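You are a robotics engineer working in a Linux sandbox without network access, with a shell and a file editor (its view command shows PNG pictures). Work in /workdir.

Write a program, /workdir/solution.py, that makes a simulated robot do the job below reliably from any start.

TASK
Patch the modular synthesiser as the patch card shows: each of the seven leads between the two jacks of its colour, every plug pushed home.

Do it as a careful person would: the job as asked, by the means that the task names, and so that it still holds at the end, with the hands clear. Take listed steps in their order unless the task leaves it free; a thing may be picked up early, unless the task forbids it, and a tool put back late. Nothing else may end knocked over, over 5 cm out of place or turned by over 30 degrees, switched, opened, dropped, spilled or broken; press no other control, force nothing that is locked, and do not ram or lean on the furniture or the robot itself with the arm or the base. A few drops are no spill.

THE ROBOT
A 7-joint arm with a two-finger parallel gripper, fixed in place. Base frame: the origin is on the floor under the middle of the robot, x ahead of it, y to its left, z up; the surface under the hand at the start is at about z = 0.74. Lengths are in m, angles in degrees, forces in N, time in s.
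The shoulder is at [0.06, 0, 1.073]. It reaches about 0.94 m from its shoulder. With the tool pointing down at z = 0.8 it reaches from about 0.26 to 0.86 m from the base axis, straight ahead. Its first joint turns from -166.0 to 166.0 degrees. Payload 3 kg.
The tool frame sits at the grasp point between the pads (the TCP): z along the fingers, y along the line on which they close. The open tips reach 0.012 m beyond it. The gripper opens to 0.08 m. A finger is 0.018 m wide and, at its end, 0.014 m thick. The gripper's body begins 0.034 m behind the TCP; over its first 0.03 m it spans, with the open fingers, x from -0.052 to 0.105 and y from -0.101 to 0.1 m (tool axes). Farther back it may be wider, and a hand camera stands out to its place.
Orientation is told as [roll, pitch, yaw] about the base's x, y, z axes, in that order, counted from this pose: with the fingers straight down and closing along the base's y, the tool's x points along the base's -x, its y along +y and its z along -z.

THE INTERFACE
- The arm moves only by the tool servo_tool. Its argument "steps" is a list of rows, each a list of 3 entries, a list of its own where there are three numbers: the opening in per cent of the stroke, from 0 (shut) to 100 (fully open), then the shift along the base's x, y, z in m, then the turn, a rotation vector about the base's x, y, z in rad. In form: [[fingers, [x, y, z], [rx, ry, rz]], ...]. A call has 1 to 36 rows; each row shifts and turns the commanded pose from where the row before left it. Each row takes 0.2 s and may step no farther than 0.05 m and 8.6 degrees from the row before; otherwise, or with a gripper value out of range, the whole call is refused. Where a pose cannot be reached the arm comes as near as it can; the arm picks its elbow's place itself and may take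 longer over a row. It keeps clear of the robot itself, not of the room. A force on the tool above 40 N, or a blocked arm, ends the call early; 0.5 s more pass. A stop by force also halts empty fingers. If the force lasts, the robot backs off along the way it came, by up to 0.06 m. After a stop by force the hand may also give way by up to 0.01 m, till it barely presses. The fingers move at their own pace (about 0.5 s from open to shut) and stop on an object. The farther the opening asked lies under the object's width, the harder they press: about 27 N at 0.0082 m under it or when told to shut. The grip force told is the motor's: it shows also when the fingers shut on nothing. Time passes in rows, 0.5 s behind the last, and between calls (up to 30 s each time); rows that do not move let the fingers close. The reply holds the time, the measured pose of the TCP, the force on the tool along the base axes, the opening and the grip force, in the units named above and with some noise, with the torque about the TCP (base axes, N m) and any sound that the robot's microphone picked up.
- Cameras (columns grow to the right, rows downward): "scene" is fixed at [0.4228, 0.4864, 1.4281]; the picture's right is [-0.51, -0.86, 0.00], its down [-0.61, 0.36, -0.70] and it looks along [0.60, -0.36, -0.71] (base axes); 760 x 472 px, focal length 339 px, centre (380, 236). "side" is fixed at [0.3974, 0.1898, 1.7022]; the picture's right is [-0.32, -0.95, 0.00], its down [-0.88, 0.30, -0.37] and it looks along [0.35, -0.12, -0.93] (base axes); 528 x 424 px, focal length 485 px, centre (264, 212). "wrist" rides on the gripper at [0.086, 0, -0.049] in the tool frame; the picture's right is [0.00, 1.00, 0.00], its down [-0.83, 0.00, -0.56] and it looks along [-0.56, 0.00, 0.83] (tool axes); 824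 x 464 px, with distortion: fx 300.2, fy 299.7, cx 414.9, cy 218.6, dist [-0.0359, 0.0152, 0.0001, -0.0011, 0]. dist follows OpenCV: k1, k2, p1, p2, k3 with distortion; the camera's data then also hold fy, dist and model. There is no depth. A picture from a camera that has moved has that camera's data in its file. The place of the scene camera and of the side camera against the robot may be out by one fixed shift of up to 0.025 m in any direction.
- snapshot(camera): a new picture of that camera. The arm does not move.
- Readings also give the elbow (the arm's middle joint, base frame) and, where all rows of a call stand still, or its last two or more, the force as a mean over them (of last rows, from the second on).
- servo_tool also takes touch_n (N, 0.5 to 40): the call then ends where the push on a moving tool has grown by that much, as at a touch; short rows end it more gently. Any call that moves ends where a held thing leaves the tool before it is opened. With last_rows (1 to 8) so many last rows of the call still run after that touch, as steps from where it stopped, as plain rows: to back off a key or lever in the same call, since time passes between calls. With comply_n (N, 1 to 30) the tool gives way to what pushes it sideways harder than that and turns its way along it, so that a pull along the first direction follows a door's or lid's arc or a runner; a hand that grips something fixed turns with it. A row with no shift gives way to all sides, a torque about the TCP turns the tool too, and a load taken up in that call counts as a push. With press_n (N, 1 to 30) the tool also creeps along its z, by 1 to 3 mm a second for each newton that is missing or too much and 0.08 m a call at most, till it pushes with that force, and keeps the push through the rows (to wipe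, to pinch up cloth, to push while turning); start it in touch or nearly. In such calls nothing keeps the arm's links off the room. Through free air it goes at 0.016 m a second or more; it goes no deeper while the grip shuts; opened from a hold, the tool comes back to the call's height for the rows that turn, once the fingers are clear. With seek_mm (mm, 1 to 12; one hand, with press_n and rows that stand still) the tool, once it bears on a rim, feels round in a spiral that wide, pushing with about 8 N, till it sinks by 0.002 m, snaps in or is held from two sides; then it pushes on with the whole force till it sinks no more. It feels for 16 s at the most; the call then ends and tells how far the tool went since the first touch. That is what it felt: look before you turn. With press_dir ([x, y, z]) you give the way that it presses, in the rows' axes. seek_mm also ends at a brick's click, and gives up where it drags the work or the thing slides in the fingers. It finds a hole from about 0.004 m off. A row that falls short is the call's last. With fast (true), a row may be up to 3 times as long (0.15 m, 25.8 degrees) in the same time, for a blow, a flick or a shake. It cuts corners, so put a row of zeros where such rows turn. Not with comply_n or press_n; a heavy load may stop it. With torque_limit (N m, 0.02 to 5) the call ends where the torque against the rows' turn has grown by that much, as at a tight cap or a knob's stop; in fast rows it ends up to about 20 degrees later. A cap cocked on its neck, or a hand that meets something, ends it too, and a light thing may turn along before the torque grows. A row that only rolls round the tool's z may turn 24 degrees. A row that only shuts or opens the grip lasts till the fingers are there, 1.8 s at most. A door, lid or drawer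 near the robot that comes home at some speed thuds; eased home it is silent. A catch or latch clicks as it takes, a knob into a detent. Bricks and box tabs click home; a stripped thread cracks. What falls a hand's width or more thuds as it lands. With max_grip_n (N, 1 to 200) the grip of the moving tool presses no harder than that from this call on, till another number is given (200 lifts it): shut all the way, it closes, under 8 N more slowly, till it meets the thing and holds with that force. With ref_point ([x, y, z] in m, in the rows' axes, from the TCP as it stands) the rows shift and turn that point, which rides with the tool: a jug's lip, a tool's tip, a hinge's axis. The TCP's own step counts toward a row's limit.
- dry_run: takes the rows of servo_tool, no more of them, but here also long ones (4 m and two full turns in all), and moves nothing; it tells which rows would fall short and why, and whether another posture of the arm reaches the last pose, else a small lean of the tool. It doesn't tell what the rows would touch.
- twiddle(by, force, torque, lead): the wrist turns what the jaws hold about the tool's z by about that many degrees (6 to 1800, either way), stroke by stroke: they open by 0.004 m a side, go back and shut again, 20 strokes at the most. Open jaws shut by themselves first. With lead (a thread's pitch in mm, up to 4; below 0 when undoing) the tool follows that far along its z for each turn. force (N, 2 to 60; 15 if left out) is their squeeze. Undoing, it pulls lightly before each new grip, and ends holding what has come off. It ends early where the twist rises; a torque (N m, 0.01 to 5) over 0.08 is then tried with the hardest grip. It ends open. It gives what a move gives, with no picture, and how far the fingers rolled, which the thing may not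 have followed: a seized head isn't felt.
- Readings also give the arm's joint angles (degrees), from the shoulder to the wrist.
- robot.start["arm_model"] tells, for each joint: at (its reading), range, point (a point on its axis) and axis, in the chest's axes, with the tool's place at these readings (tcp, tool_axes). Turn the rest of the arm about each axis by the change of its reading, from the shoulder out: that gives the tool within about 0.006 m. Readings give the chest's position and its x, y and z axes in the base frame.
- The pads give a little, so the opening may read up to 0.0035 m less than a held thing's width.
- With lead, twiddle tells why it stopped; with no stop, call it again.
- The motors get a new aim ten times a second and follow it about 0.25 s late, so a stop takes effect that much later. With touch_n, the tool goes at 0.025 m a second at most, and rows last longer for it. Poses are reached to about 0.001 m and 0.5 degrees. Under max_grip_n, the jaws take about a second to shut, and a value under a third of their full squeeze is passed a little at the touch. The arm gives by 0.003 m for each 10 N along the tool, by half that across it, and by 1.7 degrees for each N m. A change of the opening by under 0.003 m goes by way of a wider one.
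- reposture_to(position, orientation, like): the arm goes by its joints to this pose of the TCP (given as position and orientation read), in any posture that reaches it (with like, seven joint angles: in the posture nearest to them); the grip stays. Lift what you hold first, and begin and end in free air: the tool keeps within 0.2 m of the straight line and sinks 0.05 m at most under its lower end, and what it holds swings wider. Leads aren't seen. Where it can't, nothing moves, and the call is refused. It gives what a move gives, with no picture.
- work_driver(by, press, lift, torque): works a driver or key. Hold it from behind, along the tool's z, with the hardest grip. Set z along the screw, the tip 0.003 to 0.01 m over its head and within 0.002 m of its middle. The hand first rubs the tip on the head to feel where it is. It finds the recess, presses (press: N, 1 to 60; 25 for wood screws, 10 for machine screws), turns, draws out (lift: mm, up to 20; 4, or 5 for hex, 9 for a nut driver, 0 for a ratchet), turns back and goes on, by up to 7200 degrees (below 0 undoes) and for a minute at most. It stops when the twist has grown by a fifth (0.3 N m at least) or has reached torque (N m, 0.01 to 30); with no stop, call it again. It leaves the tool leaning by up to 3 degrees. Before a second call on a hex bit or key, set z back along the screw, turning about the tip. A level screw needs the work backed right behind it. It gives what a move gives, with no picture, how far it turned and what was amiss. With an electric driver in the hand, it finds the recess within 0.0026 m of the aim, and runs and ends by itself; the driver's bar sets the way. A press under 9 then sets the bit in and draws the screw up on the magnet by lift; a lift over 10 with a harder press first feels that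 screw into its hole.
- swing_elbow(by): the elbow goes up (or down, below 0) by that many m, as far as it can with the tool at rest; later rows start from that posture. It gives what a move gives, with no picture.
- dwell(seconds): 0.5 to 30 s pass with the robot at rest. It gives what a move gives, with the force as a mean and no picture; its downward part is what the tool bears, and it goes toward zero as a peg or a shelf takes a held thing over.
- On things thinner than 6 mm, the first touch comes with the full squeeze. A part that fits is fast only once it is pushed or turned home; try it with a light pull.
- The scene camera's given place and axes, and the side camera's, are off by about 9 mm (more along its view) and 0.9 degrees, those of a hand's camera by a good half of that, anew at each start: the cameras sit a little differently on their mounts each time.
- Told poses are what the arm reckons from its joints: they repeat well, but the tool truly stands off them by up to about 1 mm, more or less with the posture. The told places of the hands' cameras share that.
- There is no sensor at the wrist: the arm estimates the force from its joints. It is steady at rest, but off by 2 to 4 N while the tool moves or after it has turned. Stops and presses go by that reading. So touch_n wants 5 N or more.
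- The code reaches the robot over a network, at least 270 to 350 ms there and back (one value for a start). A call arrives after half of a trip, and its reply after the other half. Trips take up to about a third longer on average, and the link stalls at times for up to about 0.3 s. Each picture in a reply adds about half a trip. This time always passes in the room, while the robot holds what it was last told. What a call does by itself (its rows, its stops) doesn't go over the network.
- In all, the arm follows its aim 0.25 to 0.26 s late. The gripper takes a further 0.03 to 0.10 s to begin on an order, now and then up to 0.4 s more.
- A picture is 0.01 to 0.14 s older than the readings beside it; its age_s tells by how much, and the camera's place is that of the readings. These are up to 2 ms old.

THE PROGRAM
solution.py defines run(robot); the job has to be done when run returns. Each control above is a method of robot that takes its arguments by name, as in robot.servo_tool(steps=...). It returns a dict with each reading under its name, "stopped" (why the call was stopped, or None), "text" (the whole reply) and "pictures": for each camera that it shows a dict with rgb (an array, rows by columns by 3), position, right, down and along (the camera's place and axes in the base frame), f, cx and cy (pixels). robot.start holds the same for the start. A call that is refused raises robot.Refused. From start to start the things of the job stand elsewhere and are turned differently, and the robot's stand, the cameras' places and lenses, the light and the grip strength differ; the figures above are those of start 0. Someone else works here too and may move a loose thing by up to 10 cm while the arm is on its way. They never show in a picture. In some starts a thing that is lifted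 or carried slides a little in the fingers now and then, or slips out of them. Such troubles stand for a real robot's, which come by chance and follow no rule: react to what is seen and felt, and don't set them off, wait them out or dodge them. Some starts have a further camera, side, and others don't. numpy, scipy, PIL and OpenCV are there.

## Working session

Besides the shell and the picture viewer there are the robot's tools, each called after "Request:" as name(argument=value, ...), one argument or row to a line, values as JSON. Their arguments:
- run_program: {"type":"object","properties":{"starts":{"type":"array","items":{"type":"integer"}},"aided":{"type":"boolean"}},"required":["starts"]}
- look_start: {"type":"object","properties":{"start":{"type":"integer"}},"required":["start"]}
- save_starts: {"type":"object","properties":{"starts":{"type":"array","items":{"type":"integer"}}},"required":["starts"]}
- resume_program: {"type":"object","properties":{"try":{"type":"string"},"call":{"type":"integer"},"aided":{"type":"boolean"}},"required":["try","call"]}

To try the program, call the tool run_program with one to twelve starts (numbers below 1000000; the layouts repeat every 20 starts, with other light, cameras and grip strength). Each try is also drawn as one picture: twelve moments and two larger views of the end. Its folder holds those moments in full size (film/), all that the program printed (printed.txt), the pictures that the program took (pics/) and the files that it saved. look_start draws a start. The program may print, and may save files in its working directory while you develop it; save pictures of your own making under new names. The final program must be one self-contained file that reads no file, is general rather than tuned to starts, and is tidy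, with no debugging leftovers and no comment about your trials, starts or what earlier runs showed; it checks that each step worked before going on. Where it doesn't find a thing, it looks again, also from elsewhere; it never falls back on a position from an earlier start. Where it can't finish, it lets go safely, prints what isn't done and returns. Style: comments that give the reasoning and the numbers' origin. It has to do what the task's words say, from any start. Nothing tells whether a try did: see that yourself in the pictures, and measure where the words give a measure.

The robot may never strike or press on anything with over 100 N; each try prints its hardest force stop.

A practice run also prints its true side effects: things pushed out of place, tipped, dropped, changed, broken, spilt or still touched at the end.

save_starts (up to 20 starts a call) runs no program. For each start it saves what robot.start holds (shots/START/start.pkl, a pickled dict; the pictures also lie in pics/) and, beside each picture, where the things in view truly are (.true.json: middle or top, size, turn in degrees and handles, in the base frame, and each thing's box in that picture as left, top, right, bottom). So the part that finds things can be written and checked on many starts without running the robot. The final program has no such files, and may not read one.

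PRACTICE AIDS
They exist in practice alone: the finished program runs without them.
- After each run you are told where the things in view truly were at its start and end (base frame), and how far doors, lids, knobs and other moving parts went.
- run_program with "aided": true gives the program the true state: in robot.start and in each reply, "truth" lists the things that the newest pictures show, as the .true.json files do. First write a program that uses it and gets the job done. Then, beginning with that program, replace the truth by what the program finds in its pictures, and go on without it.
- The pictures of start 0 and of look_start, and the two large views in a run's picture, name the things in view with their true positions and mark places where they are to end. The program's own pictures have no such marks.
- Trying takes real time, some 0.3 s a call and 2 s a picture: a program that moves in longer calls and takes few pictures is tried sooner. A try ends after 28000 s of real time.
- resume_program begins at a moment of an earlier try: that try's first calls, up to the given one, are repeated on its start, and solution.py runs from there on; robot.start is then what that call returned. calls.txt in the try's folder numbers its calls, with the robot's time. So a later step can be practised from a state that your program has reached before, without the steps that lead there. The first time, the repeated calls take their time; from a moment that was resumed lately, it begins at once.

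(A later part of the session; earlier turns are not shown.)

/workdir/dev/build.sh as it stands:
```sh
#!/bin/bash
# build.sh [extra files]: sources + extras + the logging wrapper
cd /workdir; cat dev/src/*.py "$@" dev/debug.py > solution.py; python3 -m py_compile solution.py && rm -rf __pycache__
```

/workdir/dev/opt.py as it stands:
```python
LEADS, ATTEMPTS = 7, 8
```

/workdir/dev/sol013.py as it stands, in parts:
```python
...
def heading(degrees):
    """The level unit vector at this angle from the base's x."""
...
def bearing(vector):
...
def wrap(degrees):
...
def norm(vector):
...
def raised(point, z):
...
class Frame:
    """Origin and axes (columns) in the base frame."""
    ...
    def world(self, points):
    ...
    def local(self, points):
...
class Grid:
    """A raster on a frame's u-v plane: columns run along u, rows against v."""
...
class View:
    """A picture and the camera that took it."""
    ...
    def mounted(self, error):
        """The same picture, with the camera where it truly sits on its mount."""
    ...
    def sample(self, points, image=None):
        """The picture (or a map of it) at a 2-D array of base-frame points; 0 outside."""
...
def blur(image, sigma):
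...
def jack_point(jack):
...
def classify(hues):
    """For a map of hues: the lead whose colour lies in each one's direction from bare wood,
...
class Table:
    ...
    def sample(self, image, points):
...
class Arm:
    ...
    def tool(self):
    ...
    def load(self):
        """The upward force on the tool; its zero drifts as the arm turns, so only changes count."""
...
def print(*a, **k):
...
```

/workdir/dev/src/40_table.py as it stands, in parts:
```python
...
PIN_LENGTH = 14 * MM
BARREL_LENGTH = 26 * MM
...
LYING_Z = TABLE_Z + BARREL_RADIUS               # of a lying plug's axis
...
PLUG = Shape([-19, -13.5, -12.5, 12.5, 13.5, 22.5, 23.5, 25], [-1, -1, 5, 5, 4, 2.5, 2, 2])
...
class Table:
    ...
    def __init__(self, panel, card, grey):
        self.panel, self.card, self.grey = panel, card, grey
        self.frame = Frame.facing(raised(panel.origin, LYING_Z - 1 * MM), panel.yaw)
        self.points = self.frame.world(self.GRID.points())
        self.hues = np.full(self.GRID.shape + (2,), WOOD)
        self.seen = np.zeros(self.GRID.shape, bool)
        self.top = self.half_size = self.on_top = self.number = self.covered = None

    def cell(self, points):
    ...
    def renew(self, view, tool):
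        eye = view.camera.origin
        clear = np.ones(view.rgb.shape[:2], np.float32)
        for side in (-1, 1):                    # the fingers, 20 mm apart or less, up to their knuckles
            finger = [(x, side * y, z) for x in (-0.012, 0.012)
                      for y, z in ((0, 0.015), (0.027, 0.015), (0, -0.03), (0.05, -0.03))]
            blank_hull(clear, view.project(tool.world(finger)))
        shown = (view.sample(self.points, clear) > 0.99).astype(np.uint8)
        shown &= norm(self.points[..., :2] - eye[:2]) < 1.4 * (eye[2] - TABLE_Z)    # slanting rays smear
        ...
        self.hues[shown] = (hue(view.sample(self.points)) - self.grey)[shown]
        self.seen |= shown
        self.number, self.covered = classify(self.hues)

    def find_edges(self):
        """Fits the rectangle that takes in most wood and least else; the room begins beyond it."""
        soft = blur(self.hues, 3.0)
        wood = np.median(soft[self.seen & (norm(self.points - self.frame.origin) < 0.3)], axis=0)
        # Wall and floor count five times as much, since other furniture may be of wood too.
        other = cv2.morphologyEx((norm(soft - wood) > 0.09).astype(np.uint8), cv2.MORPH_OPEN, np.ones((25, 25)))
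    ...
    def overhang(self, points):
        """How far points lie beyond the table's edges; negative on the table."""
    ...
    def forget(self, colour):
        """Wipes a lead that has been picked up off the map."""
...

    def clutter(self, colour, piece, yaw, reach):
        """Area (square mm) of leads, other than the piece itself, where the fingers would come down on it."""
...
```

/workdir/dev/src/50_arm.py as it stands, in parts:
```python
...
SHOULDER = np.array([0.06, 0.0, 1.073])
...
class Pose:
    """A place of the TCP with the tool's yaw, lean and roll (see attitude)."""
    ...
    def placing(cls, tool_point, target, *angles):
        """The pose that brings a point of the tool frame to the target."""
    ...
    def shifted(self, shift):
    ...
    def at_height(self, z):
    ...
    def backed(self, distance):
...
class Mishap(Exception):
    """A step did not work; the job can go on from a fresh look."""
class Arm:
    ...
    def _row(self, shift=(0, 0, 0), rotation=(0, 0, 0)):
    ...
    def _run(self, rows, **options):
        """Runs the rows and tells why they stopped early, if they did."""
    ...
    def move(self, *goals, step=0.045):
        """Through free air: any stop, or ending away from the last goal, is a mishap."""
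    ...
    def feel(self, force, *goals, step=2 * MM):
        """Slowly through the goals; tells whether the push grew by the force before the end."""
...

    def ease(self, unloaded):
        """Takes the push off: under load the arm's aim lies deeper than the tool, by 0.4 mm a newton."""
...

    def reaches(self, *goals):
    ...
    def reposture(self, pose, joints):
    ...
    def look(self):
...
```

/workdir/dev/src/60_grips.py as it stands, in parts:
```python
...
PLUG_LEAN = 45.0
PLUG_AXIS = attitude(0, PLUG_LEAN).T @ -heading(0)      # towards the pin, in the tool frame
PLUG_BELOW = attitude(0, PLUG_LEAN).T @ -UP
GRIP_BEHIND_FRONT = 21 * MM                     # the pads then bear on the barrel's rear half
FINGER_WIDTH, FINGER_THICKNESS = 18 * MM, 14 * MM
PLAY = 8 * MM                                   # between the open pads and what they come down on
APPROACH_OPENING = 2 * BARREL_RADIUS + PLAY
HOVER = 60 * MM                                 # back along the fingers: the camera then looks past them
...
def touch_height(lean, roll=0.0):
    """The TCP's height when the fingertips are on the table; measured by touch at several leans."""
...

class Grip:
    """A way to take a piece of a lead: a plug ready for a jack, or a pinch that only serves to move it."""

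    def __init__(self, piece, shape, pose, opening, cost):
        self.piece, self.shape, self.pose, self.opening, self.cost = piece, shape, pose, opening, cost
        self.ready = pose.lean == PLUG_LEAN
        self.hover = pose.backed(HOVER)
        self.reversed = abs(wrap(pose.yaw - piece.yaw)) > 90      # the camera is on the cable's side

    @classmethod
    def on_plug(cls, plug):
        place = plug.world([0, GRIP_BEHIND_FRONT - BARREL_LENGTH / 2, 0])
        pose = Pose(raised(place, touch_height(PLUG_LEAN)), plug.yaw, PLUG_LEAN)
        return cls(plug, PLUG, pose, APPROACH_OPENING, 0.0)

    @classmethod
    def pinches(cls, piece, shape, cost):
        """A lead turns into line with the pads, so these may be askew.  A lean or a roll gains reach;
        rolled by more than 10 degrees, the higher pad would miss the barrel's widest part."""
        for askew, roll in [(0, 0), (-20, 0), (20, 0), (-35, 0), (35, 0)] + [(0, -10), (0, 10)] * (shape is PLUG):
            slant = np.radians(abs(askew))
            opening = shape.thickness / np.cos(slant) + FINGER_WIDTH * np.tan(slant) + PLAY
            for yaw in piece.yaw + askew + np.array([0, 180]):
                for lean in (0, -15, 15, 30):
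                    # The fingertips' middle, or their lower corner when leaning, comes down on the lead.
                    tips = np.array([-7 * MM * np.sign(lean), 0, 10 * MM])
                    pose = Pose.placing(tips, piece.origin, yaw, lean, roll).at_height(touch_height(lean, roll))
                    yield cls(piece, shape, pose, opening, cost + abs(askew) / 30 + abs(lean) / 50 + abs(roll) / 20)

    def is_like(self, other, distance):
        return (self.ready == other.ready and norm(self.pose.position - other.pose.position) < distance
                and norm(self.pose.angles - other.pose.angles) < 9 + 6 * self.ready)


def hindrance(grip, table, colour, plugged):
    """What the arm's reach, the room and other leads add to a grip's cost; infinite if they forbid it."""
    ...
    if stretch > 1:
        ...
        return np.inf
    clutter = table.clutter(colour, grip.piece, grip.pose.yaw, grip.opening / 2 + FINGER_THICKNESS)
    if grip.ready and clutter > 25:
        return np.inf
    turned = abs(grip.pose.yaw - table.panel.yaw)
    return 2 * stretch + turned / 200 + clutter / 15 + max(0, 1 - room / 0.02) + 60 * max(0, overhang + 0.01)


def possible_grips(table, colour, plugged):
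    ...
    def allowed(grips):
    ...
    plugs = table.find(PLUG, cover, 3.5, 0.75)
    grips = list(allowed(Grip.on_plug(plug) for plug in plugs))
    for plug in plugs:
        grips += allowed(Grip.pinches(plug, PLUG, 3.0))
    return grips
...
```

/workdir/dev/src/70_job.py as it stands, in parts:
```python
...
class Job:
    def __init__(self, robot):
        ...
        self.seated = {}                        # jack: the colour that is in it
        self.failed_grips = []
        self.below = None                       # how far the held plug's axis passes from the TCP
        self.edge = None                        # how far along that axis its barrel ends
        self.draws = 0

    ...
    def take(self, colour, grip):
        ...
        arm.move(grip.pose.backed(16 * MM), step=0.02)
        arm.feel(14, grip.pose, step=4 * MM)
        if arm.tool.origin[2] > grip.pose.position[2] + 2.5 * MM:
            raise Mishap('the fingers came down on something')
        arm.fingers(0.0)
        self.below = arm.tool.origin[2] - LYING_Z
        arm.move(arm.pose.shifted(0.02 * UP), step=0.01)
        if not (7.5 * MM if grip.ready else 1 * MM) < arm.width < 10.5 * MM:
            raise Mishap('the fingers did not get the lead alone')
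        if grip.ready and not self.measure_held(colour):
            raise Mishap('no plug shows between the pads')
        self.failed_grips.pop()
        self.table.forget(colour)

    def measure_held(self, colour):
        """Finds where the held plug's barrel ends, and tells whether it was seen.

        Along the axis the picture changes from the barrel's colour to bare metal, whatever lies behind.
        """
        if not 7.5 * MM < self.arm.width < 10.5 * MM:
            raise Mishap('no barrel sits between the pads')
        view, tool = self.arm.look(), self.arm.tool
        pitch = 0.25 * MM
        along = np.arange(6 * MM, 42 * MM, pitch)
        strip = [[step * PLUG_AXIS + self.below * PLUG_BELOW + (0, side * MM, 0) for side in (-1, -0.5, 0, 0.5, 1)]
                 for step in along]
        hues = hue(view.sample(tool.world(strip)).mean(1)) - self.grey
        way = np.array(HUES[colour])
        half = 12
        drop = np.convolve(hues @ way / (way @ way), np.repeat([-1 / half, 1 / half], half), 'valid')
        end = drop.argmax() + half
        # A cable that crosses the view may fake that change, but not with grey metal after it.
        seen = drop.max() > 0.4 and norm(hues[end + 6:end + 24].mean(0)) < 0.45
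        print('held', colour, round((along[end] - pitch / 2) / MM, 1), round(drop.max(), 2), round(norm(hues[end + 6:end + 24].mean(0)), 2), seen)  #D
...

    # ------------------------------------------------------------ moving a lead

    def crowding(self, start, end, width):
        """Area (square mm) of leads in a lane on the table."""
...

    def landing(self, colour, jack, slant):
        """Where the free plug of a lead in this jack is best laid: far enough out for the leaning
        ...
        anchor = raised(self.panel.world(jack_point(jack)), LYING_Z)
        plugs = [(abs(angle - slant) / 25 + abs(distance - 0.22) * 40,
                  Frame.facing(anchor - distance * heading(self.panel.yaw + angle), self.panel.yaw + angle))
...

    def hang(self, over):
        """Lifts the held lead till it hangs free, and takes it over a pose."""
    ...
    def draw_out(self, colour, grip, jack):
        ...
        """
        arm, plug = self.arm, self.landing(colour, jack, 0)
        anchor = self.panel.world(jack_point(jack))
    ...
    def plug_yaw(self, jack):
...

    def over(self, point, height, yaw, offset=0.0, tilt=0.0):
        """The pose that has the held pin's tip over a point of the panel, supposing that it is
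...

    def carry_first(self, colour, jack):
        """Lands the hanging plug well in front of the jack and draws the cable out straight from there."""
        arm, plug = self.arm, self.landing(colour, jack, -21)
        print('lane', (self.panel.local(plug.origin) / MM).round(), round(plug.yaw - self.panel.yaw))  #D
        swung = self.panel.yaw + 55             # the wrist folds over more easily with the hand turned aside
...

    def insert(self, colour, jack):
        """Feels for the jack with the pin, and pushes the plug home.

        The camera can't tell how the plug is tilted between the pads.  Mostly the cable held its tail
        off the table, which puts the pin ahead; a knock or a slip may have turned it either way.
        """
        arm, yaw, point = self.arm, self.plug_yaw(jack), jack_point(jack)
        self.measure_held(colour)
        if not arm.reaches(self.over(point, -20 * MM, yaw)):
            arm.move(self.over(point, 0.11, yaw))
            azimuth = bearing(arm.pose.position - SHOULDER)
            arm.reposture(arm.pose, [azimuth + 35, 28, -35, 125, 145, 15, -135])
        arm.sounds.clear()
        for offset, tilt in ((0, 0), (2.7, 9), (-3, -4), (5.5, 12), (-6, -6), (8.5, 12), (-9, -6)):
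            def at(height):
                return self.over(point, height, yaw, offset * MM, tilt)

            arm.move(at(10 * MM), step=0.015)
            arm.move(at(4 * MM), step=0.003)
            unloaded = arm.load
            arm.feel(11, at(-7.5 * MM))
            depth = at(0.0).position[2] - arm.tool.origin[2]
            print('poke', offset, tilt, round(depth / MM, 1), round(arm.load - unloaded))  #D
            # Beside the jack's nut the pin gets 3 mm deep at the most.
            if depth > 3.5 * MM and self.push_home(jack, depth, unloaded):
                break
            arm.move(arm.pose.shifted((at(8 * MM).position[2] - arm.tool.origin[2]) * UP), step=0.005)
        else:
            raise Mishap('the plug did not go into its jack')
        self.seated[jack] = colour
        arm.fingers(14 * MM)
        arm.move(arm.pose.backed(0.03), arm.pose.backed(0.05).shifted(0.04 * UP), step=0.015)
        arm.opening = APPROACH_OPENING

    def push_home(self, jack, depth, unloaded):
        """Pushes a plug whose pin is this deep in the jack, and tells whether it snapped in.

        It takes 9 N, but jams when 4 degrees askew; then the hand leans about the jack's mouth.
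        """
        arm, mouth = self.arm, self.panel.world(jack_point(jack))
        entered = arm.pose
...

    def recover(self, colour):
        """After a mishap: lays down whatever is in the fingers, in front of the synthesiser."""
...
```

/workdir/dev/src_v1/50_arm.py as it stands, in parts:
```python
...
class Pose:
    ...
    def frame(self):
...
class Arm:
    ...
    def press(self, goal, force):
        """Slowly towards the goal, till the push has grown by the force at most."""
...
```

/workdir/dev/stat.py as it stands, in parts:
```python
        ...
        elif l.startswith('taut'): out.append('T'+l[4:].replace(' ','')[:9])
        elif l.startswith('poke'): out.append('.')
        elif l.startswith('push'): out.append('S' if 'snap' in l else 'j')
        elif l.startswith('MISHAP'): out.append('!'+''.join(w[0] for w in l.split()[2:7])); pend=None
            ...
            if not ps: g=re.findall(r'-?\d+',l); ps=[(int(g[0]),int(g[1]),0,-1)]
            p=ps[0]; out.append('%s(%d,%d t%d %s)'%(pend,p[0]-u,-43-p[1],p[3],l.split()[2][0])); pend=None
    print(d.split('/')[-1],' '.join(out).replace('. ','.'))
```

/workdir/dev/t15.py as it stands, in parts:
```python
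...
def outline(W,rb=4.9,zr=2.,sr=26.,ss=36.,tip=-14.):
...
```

```bash
cd /workdir; grep -c "pop" runs/013_start*/log.txt; cat > dev/src/65_held.py <<'E'


# ---------------------------------------------------------------- the plug in the fingers

def plug_outline():
    """Points on a plug's edges, in mm behind the barrel's front, across, and towards the camera,
    each with its weight and with 1 where the edge runs across the plug.  The barrel's rear edge is
    left out: it lies between the dark pads."""
    sides = ([(behind, 4.9, 1.0) for behind in range(1, 6)] + [(behind, 1.7, 0.5) for behind in range(-12, 0, 2)]
             + [(behind, np.interp(behind, [26, 36], [3.8, 2.7]), 0.5) for behind in range(28, 36)])
    points = [(behind, across, 0, weight, 0) for behind, across, weight in sides]
    points += [(0, 5 * np.sin(angle), 5 * np.cos(angle), 1.2, 1) for angle in np.radians([25, 38, 52, 65])]
    points += [(36.1, 2.2, 1, 2, 1), (36.1, 2.5, 1, 2, 1), (-13.8, 0.3, 0, 2.5, 1), (-13.5, 0.9, 0, 2.5, 1)]
    return np.array([np.multiply(point, [1, side, 1, 1, 1]) for point in points for side in (-1, 1)])


OUTLINE = plug_outline()
PAD_MIDDLE = 3 * MM             # along PLUG_AXIS: where the pads bear, and the plug pivots under a knock


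class Held:
    """A plug between the pads: the middle of its barrel's front, along PLUG_AXIS and PLUG_BELOW
    from the TCP, and the angle by which it is tilted from the one towards the other."""

    def __init__(self, edge, below, tilt):
        self.edge, self.below, self.tilt = edge, below, tilt
        self.front = edge * PLUG_AXIS + below * PLUG_BELOW
        self.axis = np.cos(np.radians(tilt)) * PLUG_AXIS + np.sin(np.radians(tilt)) * PLUG_BELOW
        self.tip = self.front + PIN_LENGTH * self.axis
        self.pivot = self.front - (edge - PAD_MIDDLE) / np.cos(np.radians(tilt)) * self.axis

    def straightened(self, tilt):
        """The same plug after it has pivoted to this tilt."""
        front = self.pivot + norm(self.front - self.pivot) * Held(0, 0, tilt).axis
        return Held(front @ PLUG_AXIS, front @ PLUG_BELOW, tilt)


def find_barrel_end(view, tool, colour, grey, below):
    """How far along PLUG_AXIS the lead's colour gives way to the bare pin, or None."""
    pitch, half = 0.25 * MM, 12
    along = np.arange(6 * MM, 42 * MM, pitch)
    strip = [[step * PLUG_AXIS + below * PLUG_BELOW + (0, side * MM, 0) for side in (-1, -0.5, 0, 0.5, 1)]
             for step in along]
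    hues = hue(view.sample(tool.world(strip)).mean(1)) - grey
    way = np.array(HUES[colour])
    drop = np.convolve(hues @ way / (way @ way), np.repeat([-1 / half, 1 / half], half), 'valid')
    end = drop.argmax() + half
    # A cable that crosses the view may fake that change, but not with grey metal after it.
    return along[end] if drop.max() > 0.4 and norm(hues[end + 6:end + 24].mean(0)) < 0.45 else None


def fit_held(view, tool, guess, behind, tilt_spread):
    """Fits the plug's outline to the picture's edges.

    The camera looks square onto the plug, so depth and tilt show only in its proportions.  What is
    known helps: a point this far behind the barrel's front is still at the depth of the guess.
    """
    image = blur(np.sqrt(view.rgb), 0.6)
    edges = [np.sqrt(norm(cv2.Sobel(image, -1, *way)) / 8 + 0.02) for way in ((1, 0), (0, 1))]
    back, across, near, weight, kind = OUTLINE.T
    known_depth = guess.below / MM - behind / MM * np.sin(np.radians(guess.tilt))

    def scored(values):
        edge, depth, tilt, side = values.T[..., None]
        cos, sin = np.cos(np.radians(tilt)), np.sin(np.radians(tilt))
        below = depth + behind / MM * sin
        # Where the barrel's face is turned to the camera, its far half makes the outline.
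        facing = (WRIST_CAMERA @ PLUG_AXIS / MM - edge) * cos + (WRIST_CAMERA @ PLUG_BELOW / MM - below) * sin > 0
        rise = np.where(facing & (back == 0), -near, near)
        points = tool.world(np.stack([edge - back * cos + rise * sin, below - back * sin - rise * cos, side + across], -1)
                            @ np.array([PLUG_AXIS, PLUG_BELOW, (0, 1, 0)]) * MM)
        fit = sum(view.sample(points[:, kind == way], edges[way]) @ weight[kind == way] for way in (0, 1))
        doubt = ((depth - known_depth) / DEPTH_SPREAD) ** 2 + ((tilt - guess.tilt) / tilt_spread) ** 2
        return fit / weight.sum() - PRIOR * doubt[:, 0]

    best = np.array([guess.edge / MM, known_depth, guess.tilt, 0.0])
    for spans, counts in (((2, 0, 0, 1.5), (9, 1, 1, 13)), ((2, 2, 21, 0), (11, 5, 22, 1)),
                          ((0.4, 1, 4, 0.3), (5, 9, 9, 3)), ((0.15, 0.4, 1.5, 0.1), (3, 5, 7, 3))):
        steps = np.meshgrid(*[np.linspace(-span, span, count) for span, count in zip(spans, counts)])
        trials = best + np.reshape(steps, (4, -1)).T
        best = trials[scored(trials).argmax()]
    edge, depth, tilt, _ = best
    return Held(edge * MM, depth * MM + behind * np.sin(np.radians(tilt)), tilt)


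DEPTH_SPREAD, PRIOR = 1.0, 0.01
E
cat > dev/t16.py <<'E'
exec(open('/workdir/dev/lib.py').read())
data=pickle.load(open('dev/held.pkl','rb'))
V=[(View(d['pic']).mounted(d['mount']),Frame(*d['tool'])) for d in data]
def ev(show=False,ts=6):
    E={True:[],False:[]}; prev=None
    for d,(v,T) in zip(data,V):
        if d['low']: prev=Held(.021,.010,6); 
        elif prev is None or pc!=(d['run'],d['c']): continue
        pc=(d['run'],d['c'])
        e=find_barrel_end(v,T,d['c'],d['grey'],prev.below)
        if e is None:
            if show: print('unseen',d['run'],d['n'])
            continue
        g=Held(e,prev.below+(e-prev.edge)*np.tan(np.radians(prev.tilt))*(not d['low']),prev.tilt)
        h=fit_held(v,T,g,0 if d['low'] else e-PAD_MIDDLE,15 if d['low'] else ts); 
        tip=d['b']+25*np.sin(np.radians(d['t']))
        E[d['low']].append((h.tilt-d['t'],h.tip@PLUG_BELOW/MM-tip,h.edge/MM-d['a']-11,prev.tilt-d['t'],d['t']))
        if show and (abs(h.tilt-d['t'])>3.5): print(d['run'],d['n'],d['c'],d['low'],'true',round(d['t']),round(d['b'],1),'prev',prev.tilt,'fit',h.tilt,round(h.edge/MM,1),round(h.below/MM,1))
        if d['low']: prev=h
    for k,e in E.items():
        e=np.array(e); print(k,len(e),*[n+str(np.percentile(e[:,i],[3,10,50,90,97]).round(1)) for i,n in enumerate(('tilt','tip','edge','prev'))],np.polyfit(e[:,4],e[:,0],1).round(2))
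for PRIOR in(0.003,0.01,0.03): print(PRIOR); ev()
PRIOR=0.01; ev(True)
E
time python3 dev/t16.py
```

```text
runs/013_start0/log.txt:2
runs/013_start1/log.txt:1
runs/013_start10/log.txt:1
runs/013_start16/log.txt:1
runs/013_start2/log.txt:2
runs/013_start7/log.txt:1
0.003
True 93 tilt[-3.6 -1.9 -0.6  2.4  3.5] tip[-2.  -1.5 -0.4  1.1  2.2] edge[-0.9 -0.6  0.2  1.   1.4] prev[-8.9 -6.9  5.6  6.8  8.1] [-0.2   0.48]
False 89 tilt[-6.5 -5.  -1.5  2.1  5.5] tip[-4.  -2.7 -0.5  2.3  3.4] edge[-1.2 -1.  -0.5  0.1  0.3] prev[-5.4 -1.5  0.5  2.7  6.2] [ 0.02 -1.15]
0.01
True 93 tilt[-2.7 -1.8  0.1  2.5  3.3] tip[-1.5 -0.9 -0.2  1.1  2.1] edge[-0.9 -0.6  0.2  1.   1.4] prev[-8.9 -6.9  5.6  6.8  8.1] [-0.24  0.94]
False 89 tilt[-5.5 -4.6 -2.   1.1  4.4] tip[-3.  -2.3 -0.9  1.4  2.5] edge[-1.3 -1.  -0.5  0.2  0.3] prev[-5.1 -1.   1.   3.1  6.4] [ 0.04 -1.68]
0.03
True 93 tilt[-2.4 -1.6  0.3  2.7  3.6] tip[-1.1 -0.8 -0.1  0.8  1.9] edge[-0.9 -0.6  0.2  1.   1.5] prev[-8.9 -6.9  5.6  6.8  8.1] [-0.25  1.35]
False 89 tilt[-4.9 -4.  -2.   0.5  3.5] tip[-2.6 -2.3 -1.1  0.5  1.7] edge[-1.1 -1.  -0.4  0.1  0.4] prev[-4.3 -1.1  1.   3.5  6.8] [-0.06 -1.54]
012_start0 63 red False true 7 8.6 prev 7.0 fit 2.0 18.2 9.7
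012_start0 97 red False true 2 9.4 prev 1.0 fit -4.5 21.9 9.9
012_start0 102 red False true -2 10.3 prev 1.0 fit -6.5 22.1 9.2
012_start0 123 yellow False true 3 9.8 prev -0.5 fit -4.5 19.8 9.6
unseen 012_start0 128
unseen 012_start0 132
unseen 012_start0 221
012_start1 117 red False true 12 8.3 prev 11.5 fit 25.5 20.1 14.4
012_start1 195 yellow True true -1 8.6 prev 6 fit 3.5 10.2 10.2
012_start1 196 yellow True true -1 9.6 prev 6 fit 3.0 10.1 10.2
unseen 012_start1 203
unseen 012_start1 284
012_start1 323 blue False true -1 11.0 prev -1.5 fit -5.5 19.1 9.2
unseen 012_start1 328
unseen 012_start1 352
012_start1 383 blue False true -1 11.7 prev -1.0 fit 3.0 18.5 12.3
012_start10 55 red False true -5 10.2 prev 5.5 fit 0.0 17.9 9.4
012_start10 131 yellow True true -6 9.2 prev 6 fit 0.5 19.5 9.8
012_start10 136 yellow False true 7 9.6 prev -3.5 fit -4.5 18.3 9.9
unseen 012_start10 153
012_start2 60 red False true 6 9.1 prev 7.5 fit 2.0 19.0 9.2
012_start7 77 red True true 8 8.3 prev 6 fit -5.0 18.8 10.2
012_start7 78 red True true 8 8.3 prev 6 fit 0.0 19.0 10.5
012_start7 80 red False true 9 8.4 prev 0.0 fit 5.0 18.7 9.7
013_start0 207 red True true 11 8.2 prev 6 fit 7.0 23.3 10.9
013_start0 459 blue False true -2 10.3 prev 3.5 fit -7.0 18.6 8.8
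013_start0 547 green False true 5 9.2 prev 4.5 fit 0.0 19.3 8.7
unseen 013_start0 658
unseen 013_start0 731
013_start1 514 blue False true -1 10.9 prev 1.5 fit 5.0 31.9 11.9
013_start10 104 red False true 1 10.0 prev 0.0 fit -4.0 20.0 9.4
013_start16 230 red False true 2 9.1 prev 2.5 fit -3.0 18.5 8.6
013_start2 177 yellow False true 0 11.1 prev 2.5 fit -5.0 19.6 8.8
True 93 tilt[-2.7 -1.8  0.1  2.5  3.3] tip[-1.5 -0.9 -0.2  1.1  2.1] edge[-0.9 -0.6  0.2  1.   1.4] prev[-8.9 -6.9  5.6  6.8  8.1] [-0.24  0.94]
False 89 tilt[-5.5 -4.6 -2.   1.1  4.4] tip[-3.  -2.3 -0.9  1.4  2.5] edge[-1.3 -1.  -0.5  0.2  0.3] prev[-5.1 -1.   1.   3.1  6.4] [ 0.04 -1.68]
real	0m43.891s
user	0m38.962s
sys	0m4.694s
```

```bash
cd /workdir; python3 - <<'E'
import re
def sub(f,a,b,cnt=1):
    s=open(f).read(); assert a in s,(f,a); open(f,'w').write(s.replace(a,b,cnt))
def between(f,a,b,new):
    s=open(f).read(); i=s.index(a); j=s.index(b,i); open(f,'w').write(s[:i]+new+s[j:])
G='dev/src/60_grips.py'; J='dev/src/70_job.py'; A='dev/src/50_arm.py'; T='dev/src/40_table.py'
between(G,'class Grip:','    def is_like','''class Grip:
    """A way to take a piece of a lead: a plug ready for a jack, or a pinch that only serves to move it."""

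    def __init__(self, piece, shape, pose, opening, cost, ready=False):
        self.piece, self.shape, self.pose, self.opening, self.cost = piece, shape, pose, opening, cost
        self.ready = ready
        self.hover = pose.backed(HOVER)
        self.reversed = abs(wrap(pose.yaw - piece.yaw)) > 90      # the camera is on the cable's side

    @staticmethod
    def opening_for(shape, askew):
        """A lead turns into line with the pads as they shut, so these may come down askew."""
        slant = np.radians(abs(askew))
        return shape.thickness / np.cos(slant) + FINGER_WIDTH * np.tan(slant) + PLAY

    @classmethod
    def on_plug(cls, plug, lean=PLUG_LEAN, askew=0):
        """With less lean the hand needs less room, but the plug has to be pivoted in the jack."""
        place = plug.world([0, GRIP_BEHIND_FRONT - BARREL_LENGTH / 2, 0])
        pose = Pose(raised(place, touch_height(lean)), plug.yaw + askew, lean)
        return cls(plug, PLUG, pose, cls.opening_for(PLUG, askew), (PLUG_LEAN - lean) / 15 + abs(askew) / 30, True)

    @classmethod
    def pinches(cls, piece, shape, cost):
        """A lean or a roll gains reach; rolled by more than 10 degrees, the higher pad would miss the barrel."""
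        for askew, roll in [(0, 0), (-20, 0), (20, 0), (-35, 0), (35, 0)] + [(0, -10), (0, 10)] * (shape is PLUG):
            for yaw in piece.yaw + askew + np.array([0, 180]):
                for lean in (0, -15, 15, 30):
                    # The fingertips' middle, or their lower corner when leaning, comes down on the lead.
                    tips = np.array([-7 * MM * np.sign(lean), 0, 10 * MM])
                    pose = Pose.placing(tips, piece.origin, yaw, lean, roll).at_height(touch_height(lean, roll))
                    yield cls(piece, shape, pose, cls.opening_for(shape, askew),
                              cost + abs(askew) / 30 + abs(lean) / 50 + abs(roll) / 20)

''')
between(G,'    clutter = table.clutter','    turned = abs(grip','''    cables, plugs = table.clutter(colour, grip.piece, grip.pose, grip.opening / 2 + FINGER_THICKNESS)
    # Fingers that land on a cable still reach a barrel's widest part, and the barrel keeps the pads
    # from that cable.  Landing on a plug, they reach nothing.
    clutter = plugs / 12 + cables / (60 if grip.shape is PLUG and not grip.ready else 20)
    if grip.ready and clutter > 1.5:
        return np.inf
''')
sub(G,'turned / 200 + clutter / 15 +','turned / 200 + clutter +')
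sub(G,"grips = list(allowed(Grip.on_plug(plug) for plug in plugs))","grips = list(allowed(Grip.on_plug(plug, lean, askew)\n                         for plug in plugs for lean in (PLUG_LEAN, 30, 15) for askew in (0, -20, 20)))")
sub(G,"Grip.pinches(plug, PLUG, 3.0)","Grip.pinches(plug, PLUG, 3.5)")
s=open(T).read(); i=s.index('    def clutter')
open(T,'w').write(s[:i]+'''    def clutter(self, colour, piece, pose, reach):
        """Areas (square mm) of cables and of plugs, other than the piece itself, under the fingertips."""
        fingers = Frame.facing(pose.frame.world([0, 0, 5 * MM]), pose.yaw)
        spots = fingers.world(Grid((-reach, reach), (-10 * MM, 12 * MM), 1 * MM).points())
        column, row = np.moveaxis(np.rint(self.cell(spots)).astype(int), -1, 0)
        at = np.clip(row, 0, self.GRID.shape[0] - 1), np.clip(column, 0, self.GRID.shape[1] - 1)
        own = (self.number[at] == COLOURS.index(colour)) & (np.abs(piece.local(spots)[..., 0]) < 7.5 * MM)
        covered = self.covered[at] * ~own
        return covered[~self.thick[at]].sum(), covered[self.thick[at]].sum()
''')
sub(T,"self.top = self.half_size = self.on_top = self.number = self.covered = None","self.top = self.half_size = self.on_top = self.number = self.covered = self.thick = None")
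sub(T,"        self.seen |= shown\n        self.number, self.covered = classify(self.hues)\n","        self.seen |= shown\n        self._sort()\n\n    def _sort(self):\n        self.number, self.covered = classify(self.hues)\n        disc = cv2.getStructuringElement(cv2.MORPH_ELLIPSE, (9, 9))       # fits into a barrel, not into a cable\n        self.thick = cv2.morphologyEx((self.covered > 0.4).astype(np.uint8), cv2.MORPH_OPEN, disc) > 0\n")
sub(T,"= WOOD\n        self.number, self.covered = classify(self.hues)","= WOOD\n        self._sort()")
sub(A,"    def ease(self",'''    def press(self, force, goal):
        """Presses down with a steady force for a moment, while going across to above or below the goal."""
        shift = (goal.position - self.tool.origin) * (1, 1, 0)
        self._run([self._row(shift / 3)] * 3 + [self._row()] * 5, press_n=force, press_dir=[0, 0, -1])

    def ease(self''')
between(J,'        self.below = None ','        self.draws','        self.held = None\n')
between(J,'        arm.feel(14, grip.pose','    # ------------------------------------------------------------ moving a lead','''        arm.feel(14, grip.pose, step=4 * MM)
        leeway = 4.5 * MM if grip.shape is PLUG and not grip.ready else 2.5 * MM
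        if arm.tool.origin[2] > grip.pose.position[2] + leeway:
            raise Mishap('the fingers came down on something')
        arm.fingers(0.0)
        # The barrel's front lay on the table; the cable may have held its tail up by 15 degrees or so.
        front = arm.tool.local(raised(grip.pose.position - GRIP_BEHIND_FRONT * heading(grip.pose.yaw), LYING_Z))
        self.held = Held(front @ PLUG_AXIS, front @ PLUG_BELOW, grip.pose.lean - PLUG_LEAN + 6)
        arm.move(arm.pose.shifted(0.02 * UP), step=0.01)
        if not (7.5 * MM if grip.ready else 1 * MM) < arm.width < 10.5 * MM:
            raise Mishap('the fingers did not get the lead alone')
        if grip.ready and not self.measure_held(colour, 15, just_taken=True):
            raise Mishap('no plug shows between the pads')
        self.failed_grips.pop()
        self.table.forget(colour)

    def measure_held(self, colour, tilt_spread, just_taken=False):
        """Renews what is known of the plug between the pads, and tells whether it was seen."""
        if not 7.5 * MM < self.arm.width < 10.5 * MM:
            raise Mishap('no barrel sits between the pads')
        view, tool, held = self.arm.look(), self.arm.tool, self.held
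        edge = find_barrel_end(view, tool, colour, self.grey, held.below)
        if edge is None:
            print('held', colour, 'unseen')  #D
            return False
        # Since it was taken, it may have slid along its axis or pivoted between the pads.
        below = held.below + (0.0 if just_taken else (edge - held.edge) * np.tan(np.radians(held.tilt)))
        self.held = fit_held(view, tool, Held(edge, below, held.tilt), 0.0 if just_taken else edge - PAD_MIDDLE, tilt_spread)
        print('held', colour, round(self.held.edge / MM, 1), round(self.held.below / MM, 1), round(self.held.tilt, 1), 'from', round(held.edge / MM, 1), round(held.below / MM, 1), round(held.tilt, 1))  #D
        return True

''')
between(J,'    def over(self','    def carry_first','''    def over(self, point, height, yaw):
        """The pose that has the held pin's tip over a point of the panel, as upright as the hand's lean allows."""
        lean = np.clip(self.held.tilt - PLUG_LEAN, -PLUG_LEAN - 1, -25)
        return Pose.placing(self.held.tip, self.panel.world(point + height * UP), yaw, lean)

''')
between(J,'    def insert(self','    def recover','''    def insert(self, colour, jack):
        """Feels for the jack with the pin, and pushes the plug home."""
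        arm, yaw, point = self.arm, self.plug_yaw(jack), jack_point(jack)
        self.measure_held(colour, 3)
        if not arm.reaches(self.over(point, -20 * MM, yaw)):
            arm.move(self.over(point, 0.11, yaw))
            azimuth = bearing(arm.pose.position - SHOULDER)
            arm.reposture(arm.pose, [azimuth + 35, 28, -35, 125, 145, 15, -135])
        arm.sounds.clear()
        # The jack's mouth guides the pin in from 2 mm off.  The pads centre the plug from the sides,
        # so its place is most in doubt straight ahead.
        for aside, ahead in ((0, 0), (0, -2.8), (0, 2.8), (2.5, 0), (-2.5, 0), (0, -5.6), (0, 5.6)):
            if self.held.straightened(0).edge < 15.5 * MM:      # the fingertips would reach the panel first
                raise Mishap('the plug has slid between the pads')
            offset = Frame.facing((0, 0, 0), yaw).world([aside * MM, ahead * MM, 0])
            mouth = self.over(point, 0.0, yaw).shifted(offset)
            axis = mouth.frame.axes @ self.held.axis
            arm.move(mouth.shifted(-10 * MM * axis), step=0.015)
            arm.move(mouth.shifted(-4 * MM * axis), step=0.003)
            unloaded = arm.load
            arm.feel(11, mouth.shifted(7.5 * MM * axis[2] ** 4 * axis))
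            depth = mouth.position[2] - arm.tool.origin[2]
            print('poke', aside, ahead, round(depth / MM, 1), round(arm.load - unloaded), round(np.degrees(np.arccos(-axis[2]))))  #D
            if depth > 2.5 * MM and self.push_home(colour, jack, offset / 2, unloaded):
                break
            arm.move(arm.pose.at_height(mouth.position[2] + 12 * MM), step=0.005)
            self.measure_held(colour, 8)
        else:
            raise Mishap('the plug did not go into its jack')
        self.seated[jack] = colour
        arm.fingers(14 * MM)
        arm.move(arm.pose.backed(0.03), arm.pose.backed(0.05).shifted(0.04 * UP), step=0.015)
        arm.opening = APPROACH_OPENING

    def push_home(self, colour, jack, offset, unloaded):
        """Pushes a plug whose pin has entered the jack, and tells whether it snapped in.

        That takes 9 N, but it jams when 4 degrees askew.  With its pin in the jack it pivots easily
        between the pads, so it stands upright when they are straight above the jack.
        """
        arm, mouth = self.arm, self.panel.world(jack_point(jack))
        entered = arm.pose
        upright = Pose.placing(self.held.pivot, mouth + offset, *entered.angles).at_height(entered.position[2])
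        if norm(upright.position - entered.position) > 2.5 * MM:
            arm.ease(unloaded + 3)
            arm.feel(15, upright)
        self.held = self.held.straightened(entered.lean + PLUG_LEAN)
        for sway in (0, 2, -2, 4, -4):
            if 'snap' in arm.sounds or arm.tool.origin[2] < PANEL_Z + 15.5 * MM:     # fingertips on the panel
                break
            arm.press(13, upright.shifted(sway * MM * heading(entered.yaw)))
            print('push', sway, arm.sounds, round(arm.tool.world(self.held.front)[2] / MM - 790, 1), round(arm.load - unloaded), round((arm.tool.origin - upright.position) @ heading(entered.yaw) / MM, 1))  #D
        arm.ease(unloaded)
        if 'snap' not in arm.sounds and self.measure_held(colour, 3):
            gap = arm.tool.world(self.held.front)[2] - PANEL_Z
            if gap < 6 * MM:                    # it is so far in that it stands by itself, and upright
                arm.fingers(14 * MM)
                self.grip_standing(jack, gap)
                arm.press(13, arm.pose)
                print('push', 'regrip', arm.sounds, round(gap / MM, 1))  #D
                arm.ease(unloaded)
        return 'snap' in arm.sounds

    def grip_standing(self, jack, gap):
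        """Shuts the fingers on a plug that stands in a jack, this far short of home."""
        self.held = Held(GRIP_BEHIND_FRONT, 8 * MM, 0.0)
        self.arm.move(self.over(jack_point(jack), gap - PIN_LENGTH, self.arm.pose.yaw), step=0.01)
        self.arm.fingers(0.0)

    def unplug(self, colour, jack):
        arm, yaw = self.arm, self.plug_yaw(jack)
        self.held = Held(GRIP_BEHIND_FRONT, 8 * MM, 0.0)
        hold = self.over(jack_point(jack), -PIN_LENGTH, yaw)
        arm.move(Pose(hold.backed(0.1).position + 0.07 * UP, yaw + 30, -PLUG_LEAN), hold.backed(0.05))
        self.grip_standing(jack, 0.0)
        arm.move(hold.shifted(0.03 * UP), step=0.003)
        del self.seated[jack]
        self.table.forget(colour)

''')
sub(J,'''        arm, plug = self.arm, self.landing(colour, jack, -21)
''','''        arm, plug = self.arm, self.lane(jack)
''')
sub(J,'    def hang(self','''    def lane(self, jack):
        """Where the free plug is landed before its mate goes into this jack.

        The cable's arch then drags it in, to between 0.1 and 0.19 m from the jack and a little to the left.
        """
        anchor = raised(self.panel.world(jack_point(jack)), LYING_Z)

        def place(angle, distance):
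            return anchor - distance * heading(self.panel.yaw + angle)

        def cost(angle):
            return (abs(angle + 7) / 25 + 1.5 * self.lanes_tried.count((jack, angle))
                    + self.crowding(place(angle - 8, 0.09), place(angle - 8, 0.19), 0.1) / 200
                    + self.crowding(place(angle, 0.19), place(angle, 0.27), 0.05) / 600
                    + 100 * max(0, self.table.overhang(place(angle, 0.22)) + 0.06))

        angle = min(range(-35, 36, 14), key=cost)
        self.lanes_tried.append((jack, angle))
        return Frame.facing(place(angle, 0.22), self.panel.yaw + angle)

    def hang(self''')
sub(J,"        self.failed_grips = []\n","        self.failed_grips = []\n        self.lanes_tried = []\n")
sub(J,"def landing(self, colour, jack, slant):","def landing(self, colour, jack):")
sub(J,"abs(angle - slant) / 25","abs(angle) / 25")
sub(J,"self.landing(colour, jack, 0)","self.landing(colour, jack)",9)
sub('dev/src/65_held.py',"DEPTH_SPREAD, PRIOR = 1.0, 0.01","DEPTH_SPREAD, PRIOR = 1.0, 0.015")
E
dev/build.sh dev/opt.py; python3 - <<'E'
exec(open('/workdir/dev/lib.py').read())
h=Held(.021,.009,-30); print(h.pivot,h.tip,vars(h.straightened(0)))
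E
```

```text
[-0.0116  0.      0.0158] [0.022  0.     0.0248] {'edge': np.float64(0.023784609690826526), 'below': np.float64(0.019392304845413263), 'tilt': 0, 'front': array([0.0031, 0.    , 0.0305]), 'axis': array([0.7071, 0.    , 0.7071]), 'tip': array([0.013 , 0.    , 0.0404]), 'pivot': array([-0.0116,  0.    ,  0.0158])}
```

```bash
cd /workdir; python3 - <<'E'
def sub(f,a,b,cnt=1):
    s=open(f).read(); assert a in s,(f,a); open(f,'w').write(s.replace(a,b,cnt))
H='dev/src/65_held.py'; J='dev/src/70_job.py'
sub(H,"PAD_MIDDLE = 3 * MM             # along PLUG_AXIS: where the pads bear, and the plug pivots under a knock\n","")
sub(H,"        self.pivot = self.front - (edge - PAD_MIDDLE) / np.cos(np.radians(tilt)) * self.axis\n",
"""        # Pushed from the side, it pivots about the middle of the line along which the pads touch it.
        barrel = self.front - np.linspace(0, BARREL_LENGTH, 53)[:, None] * self.axis
        off_pad = np.maximum(np.abs(barrel[:, 0]) - FINGER_WIDTH / 2, barrel[:, 2] - 12 * MM).clip(0)
        self.pivot = barrel[off_pad == off_pad.min()].mean(0)
""")
sub(J,"        self.held = fit_held(view, tool, Held(edge, below, held.tilt), 0.0 if just_taken else edge - PAD_MIDDLE, tilt_spread)",
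"        guess = Held(edge, below, held.tilt)\n        self.held = fit_held(view, tool, guess, 0.0 if just_taken else norm(guess.front - guess.pivot), tilt_spread)")
s=open('dev/stat.py').read()
s=s.replace("""        elif l.startswith('poke'): out.append('.')""","""        elif l.startswith('poke'): out.append('.' if int(l.split()[-1])<6 else '(%s)'%l.split()[-1])""").replace("""'S' if 'snap' in l else 'j')""","""('R' if 'regrip' in l else '')+('S' if 'snap' in l else 'j'))""")
s=s.replace("out.append('%s(%d,%d t%d %s)'%(pend,p[0]-u,-43-p[1],p[3],l.split()[2][0]))","out.append('%s(%d,%d t%d %s)'%(pend,p[0]-u,-43-p[1],p[3],l.split()[2][0]+re.findall(r'-?\\d+',l.split(']')[1])[1]))")
open('dev/stat.py','w').write(s)
E
dev/build.sh dev/opt.py
```

```text
(no output)
```

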